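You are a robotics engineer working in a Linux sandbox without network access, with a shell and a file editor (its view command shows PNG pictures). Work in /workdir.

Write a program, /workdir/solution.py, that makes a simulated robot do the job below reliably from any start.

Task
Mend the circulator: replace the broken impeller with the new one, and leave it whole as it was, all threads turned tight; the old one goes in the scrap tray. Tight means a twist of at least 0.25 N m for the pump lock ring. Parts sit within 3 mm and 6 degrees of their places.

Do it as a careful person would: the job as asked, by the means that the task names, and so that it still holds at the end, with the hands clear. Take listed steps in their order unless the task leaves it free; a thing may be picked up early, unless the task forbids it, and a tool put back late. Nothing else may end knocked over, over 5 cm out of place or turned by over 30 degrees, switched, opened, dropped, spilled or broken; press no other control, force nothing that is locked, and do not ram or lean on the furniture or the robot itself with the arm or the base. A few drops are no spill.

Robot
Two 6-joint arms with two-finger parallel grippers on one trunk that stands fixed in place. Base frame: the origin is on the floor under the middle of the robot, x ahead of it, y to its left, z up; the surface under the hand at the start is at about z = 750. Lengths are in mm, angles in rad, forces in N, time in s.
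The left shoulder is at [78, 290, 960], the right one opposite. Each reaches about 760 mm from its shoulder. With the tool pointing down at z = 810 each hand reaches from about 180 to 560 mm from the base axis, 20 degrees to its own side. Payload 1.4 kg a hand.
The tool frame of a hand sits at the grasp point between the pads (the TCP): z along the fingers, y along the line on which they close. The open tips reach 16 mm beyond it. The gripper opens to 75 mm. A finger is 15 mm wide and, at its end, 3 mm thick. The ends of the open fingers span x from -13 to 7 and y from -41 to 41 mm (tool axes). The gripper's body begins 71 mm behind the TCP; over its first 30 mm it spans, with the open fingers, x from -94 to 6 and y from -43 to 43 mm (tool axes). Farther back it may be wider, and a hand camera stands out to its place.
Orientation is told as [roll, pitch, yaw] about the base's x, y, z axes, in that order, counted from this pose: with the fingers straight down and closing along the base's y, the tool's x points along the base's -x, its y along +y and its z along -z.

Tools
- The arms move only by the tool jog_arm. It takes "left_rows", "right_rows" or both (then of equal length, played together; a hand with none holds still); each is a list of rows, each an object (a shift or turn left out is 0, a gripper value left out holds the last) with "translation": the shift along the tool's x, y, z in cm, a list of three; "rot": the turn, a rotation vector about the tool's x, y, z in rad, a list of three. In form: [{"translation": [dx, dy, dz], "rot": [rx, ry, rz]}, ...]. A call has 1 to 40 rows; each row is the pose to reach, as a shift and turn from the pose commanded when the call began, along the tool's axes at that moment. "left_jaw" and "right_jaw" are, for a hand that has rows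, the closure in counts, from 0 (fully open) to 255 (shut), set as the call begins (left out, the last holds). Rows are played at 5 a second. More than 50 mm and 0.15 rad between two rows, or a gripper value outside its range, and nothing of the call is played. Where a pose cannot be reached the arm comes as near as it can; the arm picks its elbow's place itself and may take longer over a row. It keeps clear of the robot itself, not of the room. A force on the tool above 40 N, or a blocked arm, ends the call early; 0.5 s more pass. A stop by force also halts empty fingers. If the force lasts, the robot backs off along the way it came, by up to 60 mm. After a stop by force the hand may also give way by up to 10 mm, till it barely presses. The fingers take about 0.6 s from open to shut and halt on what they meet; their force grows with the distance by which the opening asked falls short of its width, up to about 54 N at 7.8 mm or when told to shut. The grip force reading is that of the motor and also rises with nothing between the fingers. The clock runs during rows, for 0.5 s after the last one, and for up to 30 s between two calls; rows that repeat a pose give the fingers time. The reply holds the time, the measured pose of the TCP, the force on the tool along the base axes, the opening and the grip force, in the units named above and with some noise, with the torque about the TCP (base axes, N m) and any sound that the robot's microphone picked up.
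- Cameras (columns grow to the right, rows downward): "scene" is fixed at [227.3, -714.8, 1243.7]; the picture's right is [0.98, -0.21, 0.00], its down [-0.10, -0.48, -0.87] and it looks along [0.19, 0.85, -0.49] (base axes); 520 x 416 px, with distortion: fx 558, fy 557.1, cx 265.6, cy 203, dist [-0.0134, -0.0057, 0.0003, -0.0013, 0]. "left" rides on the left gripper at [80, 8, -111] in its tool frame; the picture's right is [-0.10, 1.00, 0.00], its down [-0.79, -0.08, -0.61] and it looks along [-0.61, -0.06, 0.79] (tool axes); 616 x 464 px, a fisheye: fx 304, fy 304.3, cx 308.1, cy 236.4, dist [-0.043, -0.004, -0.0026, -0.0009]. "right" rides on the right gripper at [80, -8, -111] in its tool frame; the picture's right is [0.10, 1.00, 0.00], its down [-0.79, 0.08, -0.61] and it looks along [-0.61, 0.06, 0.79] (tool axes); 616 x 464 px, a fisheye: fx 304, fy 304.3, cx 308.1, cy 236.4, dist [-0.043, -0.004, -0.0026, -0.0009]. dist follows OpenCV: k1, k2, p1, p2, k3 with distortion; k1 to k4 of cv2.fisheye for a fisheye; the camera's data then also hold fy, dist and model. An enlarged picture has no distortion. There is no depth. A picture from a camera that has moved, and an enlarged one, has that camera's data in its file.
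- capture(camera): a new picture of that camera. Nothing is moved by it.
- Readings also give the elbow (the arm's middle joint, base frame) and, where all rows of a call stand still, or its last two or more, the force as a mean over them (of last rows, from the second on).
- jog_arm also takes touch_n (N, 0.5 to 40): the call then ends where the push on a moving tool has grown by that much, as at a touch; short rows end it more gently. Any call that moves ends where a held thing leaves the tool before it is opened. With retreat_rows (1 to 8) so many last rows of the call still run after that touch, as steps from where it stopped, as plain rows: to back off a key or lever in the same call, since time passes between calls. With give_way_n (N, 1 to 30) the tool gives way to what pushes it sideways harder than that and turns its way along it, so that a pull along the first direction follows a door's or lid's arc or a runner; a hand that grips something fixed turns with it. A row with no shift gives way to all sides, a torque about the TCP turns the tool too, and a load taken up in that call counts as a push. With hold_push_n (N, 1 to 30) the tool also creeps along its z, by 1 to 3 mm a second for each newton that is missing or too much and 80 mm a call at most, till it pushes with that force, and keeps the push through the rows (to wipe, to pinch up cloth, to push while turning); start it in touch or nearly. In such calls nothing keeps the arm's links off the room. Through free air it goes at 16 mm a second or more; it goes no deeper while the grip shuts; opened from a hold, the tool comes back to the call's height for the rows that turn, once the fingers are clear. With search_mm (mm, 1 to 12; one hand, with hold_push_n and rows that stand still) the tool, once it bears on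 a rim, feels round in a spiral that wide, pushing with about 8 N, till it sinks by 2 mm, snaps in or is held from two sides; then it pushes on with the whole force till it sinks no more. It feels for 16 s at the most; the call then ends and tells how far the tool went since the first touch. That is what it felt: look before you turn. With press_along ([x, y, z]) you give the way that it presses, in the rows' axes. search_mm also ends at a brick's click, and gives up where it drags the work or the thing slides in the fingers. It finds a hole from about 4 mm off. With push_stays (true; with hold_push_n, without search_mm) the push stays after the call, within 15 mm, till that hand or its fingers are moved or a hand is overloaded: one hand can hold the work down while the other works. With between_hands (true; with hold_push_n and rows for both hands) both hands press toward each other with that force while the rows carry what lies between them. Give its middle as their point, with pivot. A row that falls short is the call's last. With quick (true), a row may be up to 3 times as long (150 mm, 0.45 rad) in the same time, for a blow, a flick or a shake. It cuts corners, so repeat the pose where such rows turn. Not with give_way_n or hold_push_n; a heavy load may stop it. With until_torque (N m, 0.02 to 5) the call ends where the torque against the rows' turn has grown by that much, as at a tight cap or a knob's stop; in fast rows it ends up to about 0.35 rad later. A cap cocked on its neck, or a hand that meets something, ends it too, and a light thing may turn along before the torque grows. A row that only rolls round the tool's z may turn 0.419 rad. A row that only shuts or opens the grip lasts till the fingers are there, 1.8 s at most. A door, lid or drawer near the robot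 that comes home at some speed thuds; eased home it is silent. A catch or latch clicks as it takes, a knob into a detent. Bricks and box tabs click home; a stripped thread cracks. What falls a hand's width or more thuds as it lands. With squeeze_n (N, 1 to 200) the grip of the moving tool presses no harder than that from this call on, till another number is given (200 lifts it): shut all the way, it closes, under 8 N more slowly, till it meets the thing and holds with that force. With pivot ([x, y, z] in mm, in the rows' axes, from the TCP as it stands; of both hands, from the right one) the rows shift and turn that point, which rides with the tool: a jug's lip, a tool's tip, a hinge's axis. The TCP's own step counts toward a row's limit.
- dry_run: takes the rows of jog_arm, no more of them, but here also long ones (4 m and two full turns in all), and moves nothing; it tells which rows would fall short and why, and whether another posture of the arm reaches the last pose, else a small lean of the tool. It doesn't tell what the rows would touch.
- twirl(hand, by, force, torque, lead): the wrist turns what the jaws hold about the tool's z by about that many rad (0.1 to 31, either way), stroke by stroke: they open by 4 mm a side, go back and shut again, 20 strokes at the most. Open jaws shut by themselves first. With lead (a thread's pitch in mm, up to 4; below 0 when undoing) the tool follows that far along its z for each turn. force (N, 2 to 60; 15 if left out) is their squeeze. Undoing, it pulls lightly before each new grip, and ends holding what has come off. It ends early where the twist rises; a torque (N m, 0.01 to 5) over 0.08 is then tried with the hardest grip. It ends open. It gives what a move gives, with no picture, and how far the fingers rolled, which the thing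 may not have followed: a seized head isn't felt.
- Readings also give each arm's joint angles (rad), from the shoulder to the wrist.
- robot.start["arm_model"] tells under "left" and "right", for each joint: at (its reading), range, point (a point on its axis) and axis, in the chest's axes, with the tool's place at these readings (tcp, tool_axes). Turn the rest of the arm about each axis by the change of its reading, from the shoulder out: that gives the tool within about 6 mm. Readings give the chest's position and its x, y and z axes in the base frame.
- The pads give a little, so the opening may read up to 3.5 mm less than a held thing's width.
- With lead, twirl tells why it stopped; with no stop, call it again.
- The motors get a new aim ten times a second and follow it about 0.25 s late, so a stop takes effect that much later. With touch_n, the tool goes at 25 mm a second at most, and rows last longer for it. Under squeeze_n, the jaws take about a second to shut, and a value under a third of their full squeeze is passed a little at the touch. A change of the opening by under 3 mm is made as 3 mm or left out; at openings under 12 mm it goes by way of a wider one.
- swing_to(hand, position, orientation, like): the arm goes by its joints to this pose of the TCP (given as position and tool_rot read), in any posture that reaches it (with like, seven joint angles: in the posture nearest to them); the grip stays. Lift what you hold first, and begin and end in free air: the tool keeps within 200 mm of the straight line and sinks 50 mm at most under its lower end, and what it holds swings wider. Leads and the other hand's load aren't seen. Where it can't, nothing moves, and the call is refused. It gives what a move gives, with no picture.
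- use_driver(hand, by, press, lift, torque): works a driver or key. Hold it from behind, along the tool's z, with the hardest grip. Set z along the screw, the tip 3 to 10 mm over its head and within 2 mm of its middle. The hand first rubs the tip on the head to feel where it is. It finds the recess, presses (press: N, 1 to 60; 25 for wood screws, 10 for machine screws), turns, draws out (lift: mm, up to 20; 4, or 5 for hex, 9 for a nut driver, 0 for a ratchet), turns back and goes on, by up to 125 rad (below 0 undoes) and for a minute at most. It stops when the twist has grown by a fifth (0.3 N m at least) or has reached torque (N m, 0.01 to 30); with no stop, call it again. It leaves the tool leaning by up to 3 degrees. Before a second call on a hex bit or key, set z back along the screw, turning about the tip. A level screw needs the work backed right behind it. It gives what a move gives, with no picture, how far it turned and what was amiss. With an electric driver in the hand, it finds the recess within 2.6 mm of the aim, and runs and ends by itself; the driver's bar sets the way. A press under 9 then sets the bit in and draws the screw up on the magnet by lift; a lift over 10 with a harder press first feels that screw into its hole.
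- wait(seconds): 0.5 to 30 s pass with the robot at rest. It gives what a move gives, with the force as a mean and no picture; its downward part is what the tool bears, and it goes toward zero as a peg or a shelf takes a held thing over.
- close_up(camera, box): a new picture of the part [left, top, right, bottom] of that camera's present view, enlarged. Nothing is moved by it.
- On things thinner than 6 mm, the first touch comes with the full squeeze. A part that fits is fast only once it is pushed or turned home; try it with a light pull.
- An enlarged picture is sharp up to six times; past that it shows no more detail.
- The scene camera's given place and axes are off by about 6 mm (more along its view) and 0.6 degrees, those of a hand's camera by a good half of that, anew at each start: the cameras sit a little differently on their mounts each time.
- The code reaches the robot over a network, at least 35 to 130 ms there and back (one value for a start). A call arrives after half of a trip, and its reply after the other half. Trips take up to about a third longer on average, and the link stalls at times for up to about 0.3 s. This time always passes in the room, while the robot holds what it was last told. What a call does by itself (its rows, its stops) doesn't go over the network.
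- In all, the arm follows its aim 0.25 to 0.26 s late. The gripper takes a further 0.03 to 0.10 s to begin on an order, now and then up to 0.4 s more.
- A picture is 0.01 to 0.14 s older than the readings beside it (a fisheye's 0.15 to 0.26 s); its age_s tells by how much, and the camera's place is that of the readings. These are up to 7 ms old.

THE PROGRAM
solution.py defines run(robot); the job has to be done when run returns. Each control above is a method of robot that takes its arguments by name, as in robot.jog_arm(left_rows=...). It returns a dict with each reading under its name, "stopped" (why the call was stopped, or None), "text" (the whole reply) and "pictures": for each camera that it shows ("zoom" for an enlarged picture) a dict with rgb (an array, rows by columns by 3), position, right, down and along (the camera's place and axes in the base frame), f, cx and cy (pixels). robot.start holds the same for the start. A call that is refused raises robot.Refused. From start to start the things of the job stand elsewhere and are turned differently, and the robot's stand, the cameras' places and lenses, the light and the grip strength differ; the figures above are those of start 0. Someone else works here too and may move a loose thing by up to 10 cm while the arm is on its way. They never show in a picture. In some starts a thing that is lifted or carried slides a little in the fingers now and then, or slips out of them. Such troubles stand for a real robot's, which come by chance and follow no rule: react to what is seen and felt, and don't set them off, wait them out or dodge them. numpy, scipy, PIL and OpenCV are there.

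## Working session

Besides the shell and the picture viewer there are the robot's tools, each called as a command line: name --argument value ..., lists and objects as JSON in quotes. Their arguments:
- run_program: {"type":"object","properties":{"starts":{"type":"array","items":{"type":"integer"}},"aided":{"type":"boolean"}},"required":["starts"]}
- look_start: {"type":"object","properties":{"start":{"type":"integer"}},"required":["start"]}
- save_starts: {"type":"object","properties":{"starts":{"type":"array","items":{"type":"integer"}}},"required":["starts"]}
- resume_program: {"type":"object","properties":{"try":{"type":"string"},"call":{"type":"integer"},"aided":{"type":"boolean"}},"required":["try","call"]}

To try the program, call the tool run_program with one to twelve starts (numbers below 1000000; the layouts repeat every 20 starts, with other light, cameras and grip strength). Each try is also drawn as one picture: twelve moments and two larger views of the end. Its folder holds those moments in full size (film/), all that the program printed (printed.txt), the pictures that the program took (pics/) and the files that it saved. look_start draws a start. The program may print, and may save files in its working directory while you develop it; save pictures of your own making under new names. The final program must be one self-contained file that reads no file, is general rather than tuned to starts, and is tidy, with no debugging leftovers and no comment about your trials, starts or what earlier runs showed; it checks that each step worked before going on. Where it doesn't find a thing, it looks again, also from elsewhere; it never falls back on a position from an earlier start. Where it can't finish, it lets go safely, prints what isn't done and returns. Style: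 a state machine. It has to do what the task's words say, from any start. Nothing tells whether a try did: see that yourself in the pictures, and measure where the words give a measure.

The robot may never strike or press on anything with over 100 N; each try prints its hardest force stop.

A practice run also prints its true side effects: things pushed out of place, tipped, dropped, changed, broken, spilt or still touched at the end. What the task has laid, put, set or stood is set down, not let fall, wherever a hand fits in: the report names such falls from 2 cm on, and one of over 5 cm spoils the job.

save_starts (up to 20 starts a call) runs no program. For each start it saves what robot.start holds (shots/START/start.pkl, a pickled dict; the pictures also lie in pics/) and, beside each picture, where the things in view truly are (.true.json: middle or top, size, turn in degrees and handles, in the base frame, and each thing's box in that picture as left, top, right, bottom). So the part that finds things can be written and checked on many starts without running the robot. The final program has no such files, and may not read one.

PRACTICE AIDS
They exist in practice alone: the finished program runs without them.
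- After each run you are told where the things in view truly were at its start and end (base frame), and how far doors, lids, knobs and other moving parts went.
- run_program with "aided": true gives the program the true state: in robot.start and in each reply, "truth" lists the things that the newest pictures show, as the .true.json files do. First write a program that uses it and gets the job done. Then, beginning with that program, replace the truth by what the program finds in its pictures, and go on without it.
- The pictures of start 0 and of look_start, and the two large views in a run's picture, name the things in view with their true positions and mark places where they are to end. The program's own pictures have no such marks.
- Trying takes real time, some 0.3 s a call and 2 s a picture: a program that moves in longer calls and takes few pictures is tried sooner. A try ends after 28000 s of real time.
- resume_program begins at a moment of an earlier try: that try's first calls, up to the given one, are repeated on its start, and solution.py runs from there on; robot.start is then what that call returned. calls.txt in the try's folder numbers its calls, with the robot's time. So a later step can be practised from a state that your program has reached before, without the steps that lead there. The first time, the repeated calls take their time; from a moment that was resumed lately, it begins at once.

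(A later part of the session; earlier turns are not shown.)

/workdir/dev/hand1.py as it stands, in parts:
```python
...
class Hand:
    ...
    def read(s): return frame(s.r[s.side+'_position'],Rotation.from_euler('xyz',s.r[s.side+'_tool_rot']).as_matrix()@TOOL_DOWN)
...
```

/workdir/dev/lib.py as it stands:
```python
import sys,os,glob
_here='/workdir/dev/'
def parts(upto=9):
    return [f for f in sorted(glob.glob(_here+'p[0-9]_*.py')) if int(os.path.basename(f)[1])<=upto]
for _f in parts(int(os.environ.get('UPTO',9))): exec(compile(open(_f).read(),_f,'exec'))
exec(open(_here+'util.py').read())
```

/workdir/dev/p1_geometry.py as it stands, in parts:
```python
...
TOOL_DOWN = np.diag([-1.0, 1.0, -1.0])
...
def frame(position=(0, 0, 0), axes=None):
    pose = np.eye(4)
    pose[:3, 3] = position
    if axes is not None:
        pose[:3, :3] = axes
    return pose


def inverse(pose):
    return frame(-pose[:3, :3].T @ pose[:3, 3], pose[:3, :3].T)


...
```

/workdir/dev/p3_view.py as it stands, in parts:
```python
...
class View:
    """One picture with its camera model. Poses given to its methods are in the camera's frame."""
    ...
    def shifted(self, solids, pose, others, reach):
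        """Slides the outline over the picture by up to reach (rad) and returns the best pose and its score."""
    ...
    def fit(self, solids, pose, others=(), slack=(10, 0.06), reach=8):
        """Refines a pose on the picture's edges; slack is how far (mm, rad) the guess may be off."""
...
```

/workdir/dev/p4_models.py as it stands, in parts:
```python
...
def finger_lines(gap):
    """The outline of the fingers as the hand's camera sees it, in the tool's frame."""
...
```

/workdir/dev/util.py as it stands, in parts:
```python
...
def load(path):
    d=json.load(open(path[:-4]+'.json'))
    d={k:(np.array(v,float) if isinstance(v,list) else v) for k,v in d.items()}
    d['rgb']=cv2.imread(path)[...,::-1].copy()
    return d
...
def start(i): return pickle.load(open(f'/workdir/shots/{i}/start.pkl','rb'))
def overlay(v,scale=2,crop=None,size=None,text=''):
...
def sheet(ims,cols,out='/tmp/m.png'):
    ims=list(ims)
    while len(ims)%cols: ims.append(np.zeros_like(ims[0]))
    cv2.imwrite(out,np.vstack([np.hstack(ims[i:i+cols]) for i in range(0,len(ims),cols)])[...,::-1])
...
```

run_program --starts '[0,1,2,3,5,7,9,11,14,16,18,19]'

```text
start 0: the program ran to its end; ended at 10 s after 14 calls; force stops 0; side effects: none; picture: runs/015_start0/film.png
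truly, at the start (base frame, mm): circulator motor middle [446.0, -18.0, 792.0], turned -93.0 degrees; new impeller middle [429.0, 208.0, 772.0], turned 146.0 degrees; pump cover middle [446.0, -18.0, 841.0], turned -93.0 degrees; pump lock ring middle [446.0, -18.0, 828.0], turned -93.0 degrees; scrap top [438.0, -187.0, 754.0], turned -84.0 degrees; impeller board middle [414.0, 181.0, 755.0], turned -79.0 degrees; scrap tray middle [438.0, -187.0, 764.0], turned -84.0 degrees; circulator leaflet middle [638.0, 35.0, 883.0], turned -85.0 degrees
truly, at the end (base frame, mm): circulator motor middle [446.0, -18.0, 792.0], turned -93.0 degrees; new impeller middle [429.0, 208.0, 772.0], turned 146.0 degrees; pump cover middle [446.0, -18.0, 841.0], turned -93.0 degrees; pump lock ring middle [446.0, -18.0, 828.0], turned -93.0 degrees; scrap top [438.0, -187.0, 754.0], turned -84.0 degrees; impeller board middle [414.0, 181.0, 755.0], turned -79.0 degrees; scrap tray middle [438.0, -187.0, 764.0], turned -84.0 degrees
wall 12:02:19
   calibrate left 0.7 [ 0.03 -5.71 -0.01]
3.6072182655334473
5.418889284133911 1.7 0.4121801221568837
9.095465898513794
   calibrate left 0.96 [-0.02 -5.69  0.07]
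15.075840711593628 4.6 0.28862765329021656 [-0.14, -0.243, 0.0, 2.023, 1.248, 1.56, -0.136]
   calibrate left 1.0 [-0.   -5.69  0.05]
   calibrate right 0.76 [1.11 0.05 0.74]
24.82803225517273
26.79526376724243 6.7 0.4185642372243483
29.886385440826416
   calibrate right 0.91 [1.16 0.06 0.69]
35.95930218696594 9.6 0.2847581055686679 [-0.136, -0.239, 0.0, 2.018, 1.25, 1.56, -0.131]
   calibrate right 0.83 [1.13 0.07 0.7 ]
wall 12:03:02

start 1: the program ran to its end; ended at 10 s after 14 calls; force stops 0; side effects: none; picture: runs/015_start1/film.png
truly, at the start (base frame, mm): circulator motor middle [476.0, 117.0, 792.0], turned -82.0 degrees; new impeller middle [459.0, 281.0, 772.0], turned 75.0 degrees; pump cover middle [476.0, 117.0, 841.0], turned -82.0 degrees; pump lock ring middle [476.0, 117.0, 828.0], turned -82.0 degrees; scrap top [416.0, -70.0, 754.0], turned -90.0 degrees; scrap tray middle [416.0, -70.0, 764.0], turned -90.0 degrees; impeller board middle [472.0, 269.0, 755.0], turned -86.0 degrees; circulator leaflet middle [719.0, 166.0, 883.0], turned -94.0 degrees
truly, at the end (base frame, mm): circulator motor middle [476.0, 117.0, 792.0], turned -82.0 degrees; new impeller middle [459.0, 281.0, 772.0], turned 75.0 degrees; pump cover middle [476.0, 117.0, 841.0], turned -82.0 degrees; pump lock ring middle [476.0, 117.0, 828.0], turned -82.0 degrees; scrap top [416.0, -70.0, 754.0], turned -90.0 degrees; impeller board middle [472.0, 269.0, 755.0], turned -86.0 degrees; scrap tray middle [416.0, -70.0, 764.0], turned -90.0 degrees
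wall 12:03:46
   calibrate left 0.71 [-2.55  1.46  1.12]
3.4487216472625732
6.368226051330566 2.0 0.4168943796061044
10.127452850341797
   calibrate left 0.97 [-2.37  1.33  0.46]
16.489438772201538 4.7 0.2833810249817994 [-0.134, -0.232, 0.0, 2.011, 1.253, 1.559, -0.134]
   calibrate left 0.98 [-2.35  1.33  0.43]
   calibrate right 0.44 [ 5.96  3.32 -0.97]
27.19408655166626
30.254297733306885 7.2 0.41396196100350346
33.21933650970459
   calibrate right 0.5 [5.04 3.96 0.81]
40.323162317276 9.8 0.2850752032383934 [-0.141, -0.236, 0.0, 2.016, 1.25, 1.562, -0.136]
   calibrate right 0.51 [ 3.64 -0.41  4.45]
wall 12:04:32

start 2: the program ran to its end; ended at 11 s after 14 calls; force stops 0; side effects: none; picture: runs/015_start2/film.png
truly, at the start (base frame, mm): circulator motor middle [453.0, -13.0, 792.0], turned -97.0 degrees; new impeller middle [384.0, 154.0, 772.0], turned -23.0 degrees; pump cover middle [453.0, -13.0, 841.0], turned -97.0 degrees; pump lock ring middle [453.0, -13.0, 828.0], turned -97.0 degrees; scrap top [398.0, -193.0, 754.0], turned -80.0 degrees; impeller board middle [369.0, 170.0, 755.0], turned -108.0 degrees; scrap tray middle [398.0, -193.0, 764.0], turned -80.0 degrees; circulator leaflet middle [630.0, 10.0, 883.0], turned -90.0 degrees
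truly, at the end (base frame, mm): circulator motor middle [453.0, -13.0, 792.0], turned -97.0 degrees; new impeller middle [384.0, 154.0, 772.0], turned -23.0 degrees; pump cover middle [453.0, -13.0, 841.0], turned -97.0 degrees; pump lock ring middle [453.0, -13.0, 828.0], turned -97.0 degrees; scrap top [398.0, -193.0, 754.0], turned -80.0 degrees; scrap tray middle [398.0, -193.0, 764.0], turned -80.0 degrees; impeller board middle [369.0, 170.0, 755.0], turned -108.0 degrees
wall 12:03:38
   calibrate left 0.87 [ 1.34 -0.75 -2.56]
4.567331075668335
6.414013624191284 1.8 0.41952406804776765
9.8983633518219
   calibrate left 0.83 [ 1.32 -0.76 -2.53]
17.328047275543213 4.7 0.2776151436747962 [-0.14, -0.243, 0.0, 2.021, 1.258, 1.559, -0.133]
   calibrate left 0.98 [ 1.34 -0.76 -2.58]
   calibrate right 0.71 [ 1.33  1.23 -3.  ]
29.61479139328003
31.751901149749756 7.0 0.41271674334306185
35.587292194366455
   calibrate right 0.89 [ 1.29  1.2  -2.99]
42.96094560623169 10.1 0.28811316118410946 [-0.136, -0.25, 0.0, 2.026, 1.248, 1.557, -0.136]
   calibrate right 0.79 [ 1.32  1.22 -3.1 ]
wall 12:04:27

start 3: the program ran to its end; ended at 10 s after 14 calls; force stops 0; side effects: none; picture: runs/015_start3/film.png
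truly, at the start (base frame, mm): circulator motor middle [415.0, -14.0, 792.0], turned -83.0 degrees; new impeller middle [452.0, 173.0, 772.0], turned -102.0 degrees; pump cover middle [415.0, -14.0, 841.0], turned -83.0 degrees; pump lock ring middle [415.0, -14.0, 828.0], turned -83.0 degrees; scrap top [477.0, -192.0, 754.0], turned -89.0 degrees; impeller board middle [469.0, 170.0, 755.0], turned -91.0 degrees; scrap tray middle [477.0, -192.0, 764.0], turned -89.0 degrees; circulator leaflet middle [684.0, 131.0, 883.0], turned -83.0 degrees
truly, at the end (base frame, mm): circulator motor middle [415.0, -14.0, 792.0], turned -83.0 degrees; new impeller middle [452.0, 173.0, 772.0], turned -102.0 degrees; pump cover middle [415.0, -14.0, 841.0], turned -83.0 degrees; pump lock ring middle [415.0, -14.0, 828.0], turned -83.0 degrees; scrap top [477.0, -192.0, 754.0], turned -89.0 degrees; scrap tray middle [477.0, -192.0, 764.0], turned -89.0 degrees; impeller board middle [469.0, 170.0, 755.0], turned -91.0 degrees
wall 12:01:07
   calibrate left 0.96 [-2.39  0.02  1.36]
3.837275981903076
5.5617780685424805 1.8 0.41356220226729756
8.673892736434937
   calibrate left 0.92 [-2.37 -0.02  1.44]
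16.268136739730835 4.7 0.28727495270668 [-0.133, -0.232, 0.0, 2.021, 1.248, 1.564, -0.127]
   calibrate left 0.96 [-2.39  0.02  1.37]
   calibrate right 0.74 [0.2  2.78 4.29]
25.919599056243896
28.58001947402954 7.0 0.420965256394622
32.29839110374451
   calibrate right 0.99 [0.17 2.81 4.3 ]
38.52019000053406 9.8 0.28196423599352216 [-0.14, -0.241, 0.0, 2.019, 1.253, 1.557, -0.138]
   calibrate right 0.98 [0.2  2.82 4.28]
wall 12:01:52

start 5: the program ran to its end; ended at 10 s after 14 calls; force stops 0; side effects: none; picture: runs/015_start5/film.png
truly, at the start (base frame, mm): circulator motor middle [486.0, 34.0, 792.0], turned -87.0 degrees; new impeller middle [428.0, 236.0, 772.0], turned -77.0 degrees; pump cover middle [486.0, 34.0, 841.0], turned -87.0 degrees; pump lock ring middle [486.0, 34.0, 828.0], turned -87.0 degrees; scrap top [384.0, -154.0, 754.0], turned -89.0 degrees; impeller board middle [428.0, 236.0, 755.0], turned -77.0 degrees; scrap tray middle [384.0, -154.0, 764.0], turned -89.0 degrees; circulator leaflet middle [679.0, 73.0, 883.0], turned -93.0 degrees
truly, at the end (base frame, mm): circulator motor middle [486.0, 34.0, 792.0], turned -87.0 degrees; new impeller middle [428.0, 236.0, 772.0], turned -77.0 degrees; pump cover middle [486.0, 34.0, 841.0], turned -87.0 degrees; pump lock ring middle [486.0, 34.0, 828.0], turned -87.0 degrees; scrap top [384.0, -154.0, 754.0], turned -89.0 degrees; impeller board middle [428.0, 236.0, 755.0], turned -77.0 degrees; scrap tray middle [384.0, -154.0, 764.0], turned -89.0 degrees
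wall 12:02:28
   calibrate left 0.86 [3.84 0.37 1.2 ]
3.483534574508667
5.786778211593628 1.7 0.4230794307489907
9.41772198677063
   calibrate left 0.98 [3.9  0.35 1.04]
16.18058204650879 4.5 0.2718986152561951 [-0.14, -0.236, 0.0, 2.005, 1.264, 1.566, -0.14]
   calibrate left 0.98 [3.91 0.34 1.01]
   calibrate right 0.74 [ 5.62  1.55 -1.05]
25.497180223464966
27.377920866012573 6.5 0.4168054883666541
31.354944944381714
   calibrate right 0.89 [ 5.61  1.53 -1.08]
37.78556704521179 9.2 0.2804592588534722 [-0.138, -0.232, 0.0, 2.012, 1.255, 1.555, -0.141]
   calibrate right 0.95 [ 5.62  1.51 -1.1 ]
wall 12:03:12

start 7: the program ran to its end; ended at 10 s after 14 calls; force stops 0; side effects: none; picture: runs/015_start7/film.png
truly, at the start (base frame, mm): circulator motor middle [387.0, 99.0, 792.0], turned -97.0 degrees; new impeller middle [425.0, 302.0, 772.0], turned -76.0 degrees; pump cover middle [387.0, 99.0, 841.0], turned -97.0 degrees; pump lock ring middle [387.0, 99.0, 828.0], turned -97.0 degrees; scrap top [401.0, -86.0, 754.0], turned -83.0 degrees; scrap tray middle [401.0, -86.0, 764.0], turned -83.0 degrees; impeller board middle [425.0, 302.0, 755.0], turned -76.0 degrees; circulator leaflet middle [645.0, 142.0, 883.0], turned -104.0 degrees
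truly, at the end (base frame, mm): circulator motor middle [387.0, 99.0, 792.0], turned -97.0 degrees; new impeller middle [425.0, 302.0, 772.0], turned -76.0 degrees; pump cover middle [387.0, 99.0, 841.0], turned -97.0 degrees; pump lock ring middle [387.0, 99.0, 828.0], turned -97.0 degrees; scrap top [401.0, -86.0, 754.0], turned -83.0 degrees; impeller board middle [425.0, 302.0, 755.0], turned -76.0 degrees; scrap tray middle [401.0, -86.0, 764.0], turned -83.0 degrees
wall 12:01:15
   calibrate left 0.98 [-4.23 -0.59  2.83]
3.956146001815796
6.210762023925781 1.8 0.4175818995179337
10.822280406951904
   calibrate left 0.93 [-4.3  -0.56  3.01]
17.348312854766846 4.5 0.28128807239408515 [-0.134, -0.241, 0.0, 2.016, 1.255, 1.566, -0.131]
   calibrate left 1.0 [-4.22 -0.59  2.82]
   calibrate right 0.76 [-3.35 -1.47  2.62]
27.413220405578613
29.9985249042511 6.6 0.4164467244515042
33.82080125808716
   calibrate right 0.88 [-3.32 -1.5   2.45]
40.56671166419983 9.5 0.28290415859930773 [-0.152, -0.237, 0.0, 2.018, 1.253, 1.557, -0.152]
   calibrate right 0.74 [-3.27 -1.48  2.44]
wall 12:02:02

start 9: the program ran to its end; ended at 10 s after 14 calls; force stops 0; side effects: none; picture: runs/015_start9/film.png
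truly, at the start (base frame, mm): circulator motor middle [477.0, -56.0, 792.0], turned -75.0 degrees; new impeller middle [421.0, 129.0, 772.0], turned -90.0 degrees; pump cover middle [477.0, -56.0, 841.0], turned -75.0 degrees; pump lock ring middle [477.0, -56.0, 828.0], turned -75.0 degrees; scrap top [373.0, -228.0, 754.0], turned -90.0 degrees; scrap tray middle [373.0, -228.0, 764.0], turned -90.0 degrees; impeller board middle [421.0, 129.0, 755.0], turned -90.0 degrees; circulator leaflet middle [685.0, -31.0, 883.0], turned -92.0 degrees
truly, at the end (base frame, mm): circulator motor middle [477.0, -56.0, 792.0], turned -75.0 degrees; new impeller middle [421.0, 129.0, 772.0], turned -90.0 degrees; pump cover middle [477.0, -56.0, 841.0], turned -75.0 degrees; pump lock ring middle [477.0, -56.0, 828.0], turned -75.0 degrees; scrap top [373.0, -228.0, 754.0], turned -90.0 degrees; scrap tray middle [373.0, -228.0, 764.0], turned -90.0 degrees; impeller board middle [421.0, 129.0, 755.0], turned -90.0 degrees
wall 12:01:15
   calibrate left 0.9 [ 2.6   1.09 -0.98]
4.419413089752197
6.9570770263671875 2.0 0.41836703834976796
11.562090873718262
   calibrate left 0.87 [ 2.61  1.1  -0.98]
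18.149839639663696 4.8 0.2825624035724583 [-0.141, -0.232, 0.0, 2.018, 1.253, 1.555, -0.145]
   calibrate left 0.97 [ 2.61  1.1  -1.03]
   calibrate right 0.46 [5.82 0.31 2.46]
27.67865014076233
30.102203845977783 6.8 0.41787725943252374
33.1957688331604
   calibrate right 0.49 [ 3.28 -5.43  7.11]
40.09832286834717 9.7 0.2857390956905792 [-0.14, -0.237, 0.0, 2.021, 1.25, 1.559, -0.14]
   calibrate right 0.41 [6.06 0.17 2.15]
wall 12:02:02

start 11: the program ran to its end; ended at 10 s after 14 calls; force stops 0; side effects: none; picture: runs/015_start11/film.png
truly, at the start (base frame, mm): circulator motor middle [416.0, 9.0, 792.0], turned -76.0 degrees; new impeller middle [470.0, 211.0, 772.0], turned -88.0 degrees; pump cover middle [416.0, 9.0, 841.0], turned -76.0 degrees; pump lock ring middle [416.0, 9.0, 828.0], turned -76.0 degrees; scrap top [436.0, -190.0, 754.0], turned -94.0 degrees; scrap tray middle [436.0, -190.0, 764.0], turned -94.0 degrees; impeller board middle [470.0, 211.0, 755.0], turned -88.0 degrees; circulator leaflet middle [685.0, 68.0, 883.0], turned -84.0 degrees
truly, at the end (base frame, mm): circulator motor middle [416.0, 9.0, 792.0], turned -76.0 degrees; new impeller middle [470.0, 211.0, 772.0], turned -88.0 degrees; pump cover middle [416.0, 9.0, 841.0], turned -76.0 degrees; pump lock ring middle [416.0, 9.0, 828.0], turned -76.0 degrees; scrap top [436.0, -190.0, 754.0], turned -94.0 degrees; scrap tray middle [436.0, -190.0, 764.0], turned -94.0 degrees; impeller board middle [470.0, 211.0, 755.0], turned -88.0 degrees
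wall 12:03:30
   calibrate left 0.87 [2.31 0.03 1.11]
4.128492593765259
6.137415885925293 1.9 0.41321423210165165
10.67198896408081
   calibrate left 0.98 [2.3  0.01 1.09]
16.508630990982056 4.7 0.2883540491488561 [-0.127, -0.244, 0.0, 2.025, 1.248, 1.564, -0.12]
   calibrate left 0.99 [2.27 0.02 1.18]
   calibrate right 0.89 [ 1.46 -1.69 -3.72]
26.886374473571777
28.818841695785522 6.8 0.4142862743107092
33.3842875957489
   calibrate right 0.98 [ 1.5  -1.67 -3.74]
40.86264443397522 9.7 0.28380491161783716 [-0.133, -0.237, 0.0, 2.019, 1.251, 1.562, -0.129]
   calibrate right 0.94 [ 1.49 -1.68 -3.64]
wall 12:04:18

start 14: the program ran to its end; ended at 9 s after 14 calls; force stops 0; side effects: none; picture: runs/015_start14/film.png
truly, at the start (base frame, mm): circulator motor middle [451.0, 64.0, 792.0], turned -86.0 degrees; new impeller middle [506.0, 193.0, 772.0], turned -164.0 degrees; pump cover middle [451.0, 64.0, 841.0], turned -86.0 degrees; pump lock ring middle [451.0, 64.0, 828.0], turned -86.0 degrees; scrap top [459.0, -151.0, 754.0], turned -91.0 degrees; scrap tray middle [459.0, -151.0, 764.0], turned -91.0 degrees; impeller board middle [520.0, 215.0, 755.0], turned -90.0 degrees
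truly, at the end (base frame, mm): circulator motor middle [451.0, 64.0, 792.0], turned -86.0 degrees; new impeller middle [506.0, 193.0, 772.0], turned -164.0 degrees; pump cover middle [451.0, 64.0, 841.0], turned -86.0 degrees; pump lock ring middle [451.0, 64.0, 828.0], turned -86.0 degrees; scrap top [459.0, -151.0, 754.0], turned -91.0 degrees; scrap tray middle [459.0, -151.0, 764.0], turned -91.0 degrees; impeller board middle [520.0, 215.0, 755.0], turned -90.0 degrees
wall 12:01:16
   calibrate left 0.9 [ 0.76 -3.65 -0.29]
4.208440065383911
6.0938825607299805 1.6 0.4207648323914599
10.57979416847229
   calibrate left 1.0 [ 0.72 -3.65 -0.3 ]
16.608155250549316 4.2 0.28459374965608153 [-0.148, -0.241, 0.0, 2.023, 1.251, 1.562, -0.14]
   calibrate left 1.0 [ 0.74 -3.66 -0.32]
   calibrate right 0.87 [ 0.9   1.25 -1.88]
26.71964955329895
28.627135753631592 6.4 0.4154628113749721
32.49004888534546
   calibrate right 0.91 [ 0.92  1.25 -2.02]
38.796523571014404 9.1 0.28630211172195796 [-0.136, -0.234, 0.0, 2.016, 1.25, 1.552, -0.138]
   calibrate right 0.95 [ 0.85  1.24 -1.66]
wall 12:02:00

start 16: the program ran to its end; ended at 10 s after 14 calls; force stops 0; side effects: none; picture: runs/015_start16/film.png
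truly, at the start (base frame, mm): circulator motor middle [405.0, 20.0, 792.0], turned -94.0 degrees; new impeller middle [446.0, 217.0, 772.0], turned -110.0 degrees; pump cover middle [405.0, 20.0, 841.0], turned -94.0 degrees; pump lock ring middle [405.0, 20.0, 828.0], turned -94.0 degrees; scrap top [443.0, -176.0, 754.0], turned -109.0 degrees; impeller board middle [461.0, 208.0, 755.0], turned -75.0 degrees; scrap tray middle [443.0, -176.0, 764.0], turned -109.0 degrees; circulator leaflet middle [713.0, 96.0, 883.0], turned -85.0 degrees
truly, at the end (base frame, mm): circulator motor middle [405.0, 20.0, 792.0], turned -94.0 degrees; new impeller middle [446.0, 217.0, 772.0], turned -110.0 degrees; pump cover middle [405.0, 20.0, 841.0], turned -94.0 degrees; pump lock ring middle [405.0, 20.0, 828.0], turned -94.0 degrees; scrap top [443.0, -176.0, 754.0], turned -109.0 degrees; impeller board middle [461.0, 208.0, 755.0], turned -75.0 degrees; scrap tray middle [443.0, -176.0, 764.0], turned -109.0 degrees
wall 12:02:16
   calibrate left 0.81 [ 3.1  -2.18 -1.19]
3.3847358226776123
5.427247762680054 1.7 0.4179645422317164
8.97616982460022
   calibrate left 0.98 [ 3.19 -2.22 -1.44]
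14.77689242362976 4.4 0.2822108247496704 [-0.133, -0.241, 0.0, 2.016, 1.253, 1.566, -0.131]
   calibrate left 0.98 [ 3.18 -2.19 -1.34]
   calibrate right 0.81 [-3.    0.84  2.03]
23.781649351119995
25.735674142837524 6.6 0.41790422791103987
29.110667943954468
   calibrate right 0.93 [-3.    0.83  2.01]
35.664793491363525 9.3 0.27989993599630725 [-0.136, -0.236, 0.0, 2.012, 1.255, 1.564, -0.145]
   calibrate right 0.84 [-3.01  0.84  2.06]
wall 12:02:58

start 18: the program ran to its end; ended at 11 s after 14 calls; force stops 0; side effects: none; picture: runs/015_start18/film.png
truly, at the start (base frame, mm): circulator motor middle [384.0, 8.0, 792.0], turned -99.0 degrees; new impeller middle [489.0, 190.0, 772.0], turned 153.0 degrees; pump cover middle [384.0, 8.0, 841.0], turned -99.0 degrees; pump lock ring middle [384.0, 8.0, 828.0], turned -99.0 degrees; scrap top [417.0, -177.0, 754.0], turned -89.0 degrees; scrap tray middle [417.0, -177.0, 764.0], turned -89.0 degrees; impeller board middle [466.0, 178.0, 755.0], turned -95.0 degrees; circulator leaflet middle [663.0, 62.0, 883.0], turned -91.0 degrees
truly, at the end (base frame, mm): circulator motor middle [384.0, 8.0, 792.0], turned -99.0 degrees; new impeller middle [489.0, 190.0, 772.0], turned 153.0 degrees; pump cover middle [384.0, 8.0, 841.0], turned -99.0 degrees; pump lock ring middle [384.0, 8.0, 828.0], turned -99.0 degrees; scrap top [417.0, -177.0, 754.0], turned -89.0 degrees; scrap tray middle [417.0, -177.0, 764.0], turned -89.0 degrees; impeller board middle [466.0, 178.0, 755.0], turned -95.0 degrees
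wall 12:02:28
   calibrate left 0.97 [1.21 0.71 4.94]
6.148010492324829
8.286318063735962 1.8 0.4067734707491806
12.341434001922607
   calibrate left 0.95 [1.21 0.72 4.93]
18.480204343795776 4.8 0.2865006416635467 [-0.136, -0.232, 0.0, 2.012, 1.25, 1.557, -0.133]
   calibrate left 0.95 [1.2  0.71 4.96]
   calibrate right 0.92 [ 1.38 -1.12  3.98]
28.361825942993164
30.698951482772827 7.2 0.4175183541408769
34.84182620048523
   calibrate right 0.95 [ 1.4  -1.12  3.92]
41.60298800468445 10.3 0.28785083369552056 [-0.138, -0.243, 0.0, 2.023, 1.248, 1.564, -0.133]
   calibrate right 0.82 [ 1.38 -1.11  3.96]
wall 12:03:18

start 19: the program ran to its end; ended at 11 s after 14 calls; force stops 0; side effects: none; picture: runs/015_start19/film.png
truly, at the start (base frame, mm): circulator motor middle [419.0, -45.0, 792.0], turned -64.0 degrees; new impeller middle [469.0, 102.0, 772.0], turned 84.0 degrees; pump cover middle [419.0, -45.0, 841.0], turned -64.0 degrees; pump lock ring middle [419.0, -45.0, 828.0], turned -64.0 degrees; scrap top [459.0, -229.0, 754.0], turned -96.0 degrees; scrap tray middle [459.0, -229.0, 764.0], turned -96.0 degrees; impeller board middle [463.0, 122.0, 755.0], turned -87.0 degrees
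truly, at the end (base frame, mm): circulator motor middle [419.0, -45.0, 792.0], turned -64.0 degrees; new impeller middle [469.0, 102.0, 772.0], turned 84.0 degrees; pump cover middle [419.0, -45.0, 841.0], turned -64.0 degrees; pump lock ring middle [419.0, -45.0, 828.0], turned -64.0 degrees; scrap top [459.0, -229.0, 754.0], turned -96.0 degrees; scrap tray middle [459.0, -229.0, 764.0], turned -96.0 degrees; impeller board middle [463.0, 122.0, 755.0], turned -87.0 degrees
wall 12:03:45
   calibrate left 0.88 [ 4.49  1.12 -3.43]
3.986318826675415
6.458369016647339 1.9 0.4119758775335107
9.755059480667114
   calibrate left 1.0 [ 4.51  1.13 -3.48]
17.473111391067505 4.8 0.2809952600246224 [-0.145, -0.232, 0.0, 2.014, 1.255, 1.559, -0.141]
   calibrate left 0.98 [ 4.5   1.13 -3.47]
   calibrate right 0.87 [ 1.34 -3.51 -2.31]
31.916245222091675
33.66597008705139 7.2 0.4144695319634244
38.375686168670654
   calibrate right 0.95 [ 1.42 -3.49 -2.45]
45.70243430137634 10.1 0.2856721445028725 [-0.131, -0.241, 0.0, 2.019, 1.25, 1.562, -0.134]
   calibrate right 0.92 [ 1.38 -3.48 -2.37]
wall 12:04:37
```

```bash
cd /workdir; cat runs/015_start0/printed.txt; for d in runs/015*; do echo $d $(grep wall $d/printed.txt); grep calibrate $d/printed.txt | awk '{$1="";printf "%s |",$0} NR%3==0{print ""}'; done; ls runs/015_start0/pics
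```

```text
wall 12:02:19
   calibrate left 0.7 [ 0.03 -5.71 -0.01]
3.6072182655334473
5.418889284133911 1.7 0.4121801221568837
9.095465898513794
   calibrate left 0.96 [-0.02 -5.69  0.07]
15.075840711593628 4.6 0.28862765329021656 [-0.14, -0.243, 0.0, 2.023, 1.248, 1.56, -0.136]
   calibrate left 1.0 [-0.   -5.69  0.05]
   calibrate right 0.76 [1.11 0.05 0.74]
24.82803225517273
26.79526376724243 6.7 0.4185642372243483
29.886385440826416
   calibrate right 0.91 [1.16 0.06 0.69]
35.95930218696594 9.6 0.2847581055686679 [-0.136, -0.239, 0.0, 2.018, 1.25, 1.56, -0.131]
   calibrate right 0.83 [1.13 0.07 0.7 ]
wall 12:03:02
runs/015_start0 wall 12:02:19 wall 12:03:02
 left 0.7 [ 0.03 -5.71 -0.01] | left 0.96 [-0.02 -5.69 0.07] | left 1.0 [-0. -5.69 0.05] |
 right 0.76 [1.11 0.05 0.74] | right 0.91 [1.16 0.06 0.69] | right 0.83 [1.13 0.07 0.7 ] |
runs/015_start1 wall 12:03:46 wall 12:04:32
 left 0.71 [-2.55 1.46 1.12] | left 0.97 [-2.37 1.33 0.46] | left 0.98 [-2.35 1.33 0.43] |
 right 0.44 [ 5.96 3.32 -0.97] | right 0.5 [5.04 3.96 0.81] | right 0.51 [ 3.64 -0.41 4.45] |
runs/015_start11 wall 12:03:30 wall 12:04:18
 left 0.87 [2.31 0.03 1.11] | left 0.98 [2.3 0.01 1.09] | left 0.99 [2.27 0.02 1.18] |
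 right 0.89 [ 1.46 -1.69 -3.72] | right 0.98 [ 1.5 -1.67 -3.74] | right 0.94 [ 1.49 -1.68 -3.64] |
runs/015_start14 wall 12:01:16 wall 12:02:00
 left 0.9 [ 0.76 -3.65 -0.29] | left 1.0 [ 0.72 -3.65 -0.3 ] | left 1.0 [ 0.74 -3.66 -0.32] |
 right 0.87 [ 0.9 1.25 -1.88] | right 0.91 [ 0.92 1.25 -2.02] | right 0.95 [ 0.85 1.24 -1.66] |
runs/015_start16 wall 12:02:16 wall 12:02:58
 left 0.81 [ 3.1 -2.18 -1.19] | left 0.98 [ 3.19 -2.22 -1.44] | left 0.98 [ 3.18 -2.19 -1.34] |
 right 0.81 [-3. 0.84 2.03] | right 0.93 [-3. 0.83 2.01] | right 0.84 [-3.01 0.84 2.06] |
runs/015_start18 wall 12:02:28 wall 12:03:18
 left 0.97 [1.21 0.71 4.94] | left 0.95 [1.21 0.72 4.93] | left 0.95 [1.2 0.71 4.96] |
 right 0.92 [ 1.38 -1.12 3.98] | right 0.95 [ 1.4 -1.12 3.92] | right 0.82 [ 1.38 -1.11 3.96] |
runs/015_start19 wall 12:03:45 wall 12:04:37
 left 0.88 [ 4.49 1.12 -3.43] | left 1.0 [ 4.51 1.13 -3.48] | left 0.98 [ 4.5 1.13 -3.47] |
 right 0.87 [ 1.34 -3.51 -2.31] | right 0.95 [ 1.42 -3.49 -2.45] | right 0.92 [ 1.38 -3.48 -2.37] |
runs/015_start2 wall 12:03:38 wall 12:04:27
 left 0.87 [ 1.34 -0.75 -2.56] | left 0.83 [ 1.32 -0.76 -2.53] | left 0.98 [ 1.34 -0.76 -2.58] |
 right 0.71 [ 1.33 1.23 -3. ] | right 0.89 [ 1.29 1.2 -2.99] | right 0.79 [ 1.32 1.22 -3.1 ] |
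runs/015_start3 wall 12:01:07 wall 12:01:52
 left 0.96 [-2.39 0.02 1.36] | left 0.92 [-2.37 -0.02 1.44] | left 0.96 [-2.39 0.02 1.37] |
 right 0.74 [0.2 2.78 4.29] | right 0.99 [0.17 2.81 4.3 ] | right 0.98 [0.2 2.82 4.28] |
runs/015_start5 wall 12:02:28 wall 12:03:12
 left 0.86 [3.84 0.37 1.2 ] | left 0.98 [3.9 0.35 1.04] | left 0.98 [3.91 0.34 1.01] |
 right 0.74 [ 5.62 1.55 -1.05] | right 0.89 [ 5.61 1.53 -1.08] | right 0.95 [ 5.62 1.51 -1.1 ] |
runs/015_start7 wall 12:01:15 wall 12:02:02
 left 0.98 [-4.23 -0.59 2.83] | left 0.93 [-4.3 -0.56 3.01] | left 1.0 [-4.22 -0.59 2.82] |
 right 0.76 [-3.35 -1.47 2.62] | right 0.88 [-3.32 -1.5 2.45] | right 0.74 [-3.27 -1.48 2.44] |
runs/015_start9 wall 12:01:15 wall 12:02:02
 left 0.9 [ 2.6 1.09 -0.98] | left 0.87 [ 2.61 1.1 -0.98] | left 0.97 [ 2.61 1.1 -1.03] |
 right 0.46 [5.82 0.31 2.46] | right 0.49 [ 3.28 -5.43 7.11] | right 0.41 [6.06 0.17 2.15] |
000_left.json
000_left.png
000_right.json
000_right.png
000_scene.json
000_scene.png
001_zoom.json
001_zoom.png
003_left.json
003_left.png
004_zoom.json
004_zoom.png
006_zoom.json
006_zoom.png
007_left.json
007_left.png
009_zoom.json
009_zoom.png
011_right.json
011_right.png
012_zoom.json
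012_zoom.png
014_zoom.json
014_zoom.png
015_right.json
015_right.png
```

```bash
cd /workdir; cat > /tmp/t3.py <<'EOF'
exec(open('/workdir/dev/p0_dev.py').read())
exec(open('/workdir/dev/lib.py').read())
ims=[]
for st in (1,9):
    s=start(st);read0=frame(s['right_position'],Rotation.from_euler('xyz',s['right_tool_rot']).as_matrix()@TOOL_DOWN)
    m0=inverse(read0)@View(s['pictures']['right']).pose
    for n in ('009','012','014'):
        v=View(load(f'runs/015_start{st}/pics/{n}_zoom.png'));L=finger_lines(75)
        for reach in (.08,.12):
          for k in (.95,1,1.05):
            p=inverse(m0);p=frame([0,0,(k-1)*137])@p
            p,sc=v.shifted(L,p,(),reach);F=v.fit(L,p,slack=(5,.002),reach=6)
            print(st,n,reach,k,round(sc,2),round(F.share,2),(m0@F.pose)[:3,3])
        p,sc=v.shifted(L,inverse(m0),(),.08);F=v.fit(L,p,slack=(5,.002),reach=6)
        ims.append(overlay(v,1))
sheet(ims,3)
EOF
python3 /tmp/t3.py
```

```text
1 009 0.08 0.95 0.62 0.9 [ 8.35  1.68 -4.87]
1 009 0.08 1 0.39 0.44 [ 6.    3.25 -1.03]
1 009 0.08 1.05 0.38 0.44 [ 5.46  3.63 -0.02]
1 009 0.12 0.95 0.69 0.9 [ 8.35  1.68 -4.86]
1 009 0.12 1 0.4 0.44 [ 6.05  3.21 -1.13]
1 009 0.12 1.05 0.4 0.44 [ 5.46  3.63 -0.02]
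1 012 0.08 0.95 0.7 0.97 [ 8.34  1.68 -4.83]
1 012 0.08 1 0.46 0.52 [4.95 3.97 0.96]
1 012 0.08 1.05 0.43 0.45 [-1.18  8.29 12.18]
1 012 0.12 0.95 0.77 0.97 [ 8.34  1.69 -4.83]
1 012 0.12 1 0.47 0.53 [3.75 4.8  3.14]
1 012 0.12 1.05 0.45 0.45 [-1.18  8.29 12.18]
1 014 0.08 0.95 0.61 0.88 [ 8.33  1.66 -4.69]
1 014 0.08 1 0.4 0.52 [ 3.54 -0.41  4.65]
1 014 0.08 1.05 0.37 0.5 [ 3.4  -0.47  4.95]
1 014 0.12 0.95 0.68 0.88 [ 8.33  1.66 -4.69]
1 014 0.12 1 0.42 0.52 [ 3.56 -0.4   4.61]
1 014 0.12 1.05 0.42 0.49 [ 3.3  -0.51  5.13]
9 009 0.08 0.95 0.45 0.87 [ 9.66 -2.24 -4.66]
9 009 0.08 1 0.37 0.46 [5.73 0.32 2.63]
9 009 0.08 1.05 0.36 0.41 [ 1.23  3.28 10.96]
9 009 0.12 0.95 0.57 0.87 [ 9.66 -2.24 -4.67]
9 009 0.12 1 0.38 0.46 [5.73 0.32 2.63]
9 009 0.12 1.05 0.38 0.42 [ 1.39  3.18 10.65]
9 012 0.08 0.95 0.62 0.87 [ 9.68 -2.25 -4.66]
9 012 0.08 1 0.43 0.49 [ 3.13 -5.45  7.38]
9 012 0.08 1.05 0.42 0.5 [ 3.02 -5.51  7.62]
9 012 0.12 0.95 0.69 0.87 [ 9.68 -2.25 -4.66]
9 012 0.12 1 0.48 0.49 [ 3.13 -5.45  7.38]
9 012 0.12 1.05 0.47 0.44 [ 1.18 -6.46 11.32]
9 014 0.08 0.95 0.4 0.85 [ 9.67 -2.24 -4.64]
9 014 0.08 1 0.32 0.4 [5.79 0.3  2.65]
9 014 0.08 1.05 0.35 0.45 [ 0.54  3.79 12.41]
9 014 0.12 0.95 0.43 0.85 [ 9.67 -2.24 -4.65]
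9 014 0.12 1 0.33 0.4 [5.79 0.3  2.65]
9 014 0.12 1.05 0.39 0.45 [ 0.53  3.79 12.43]
```

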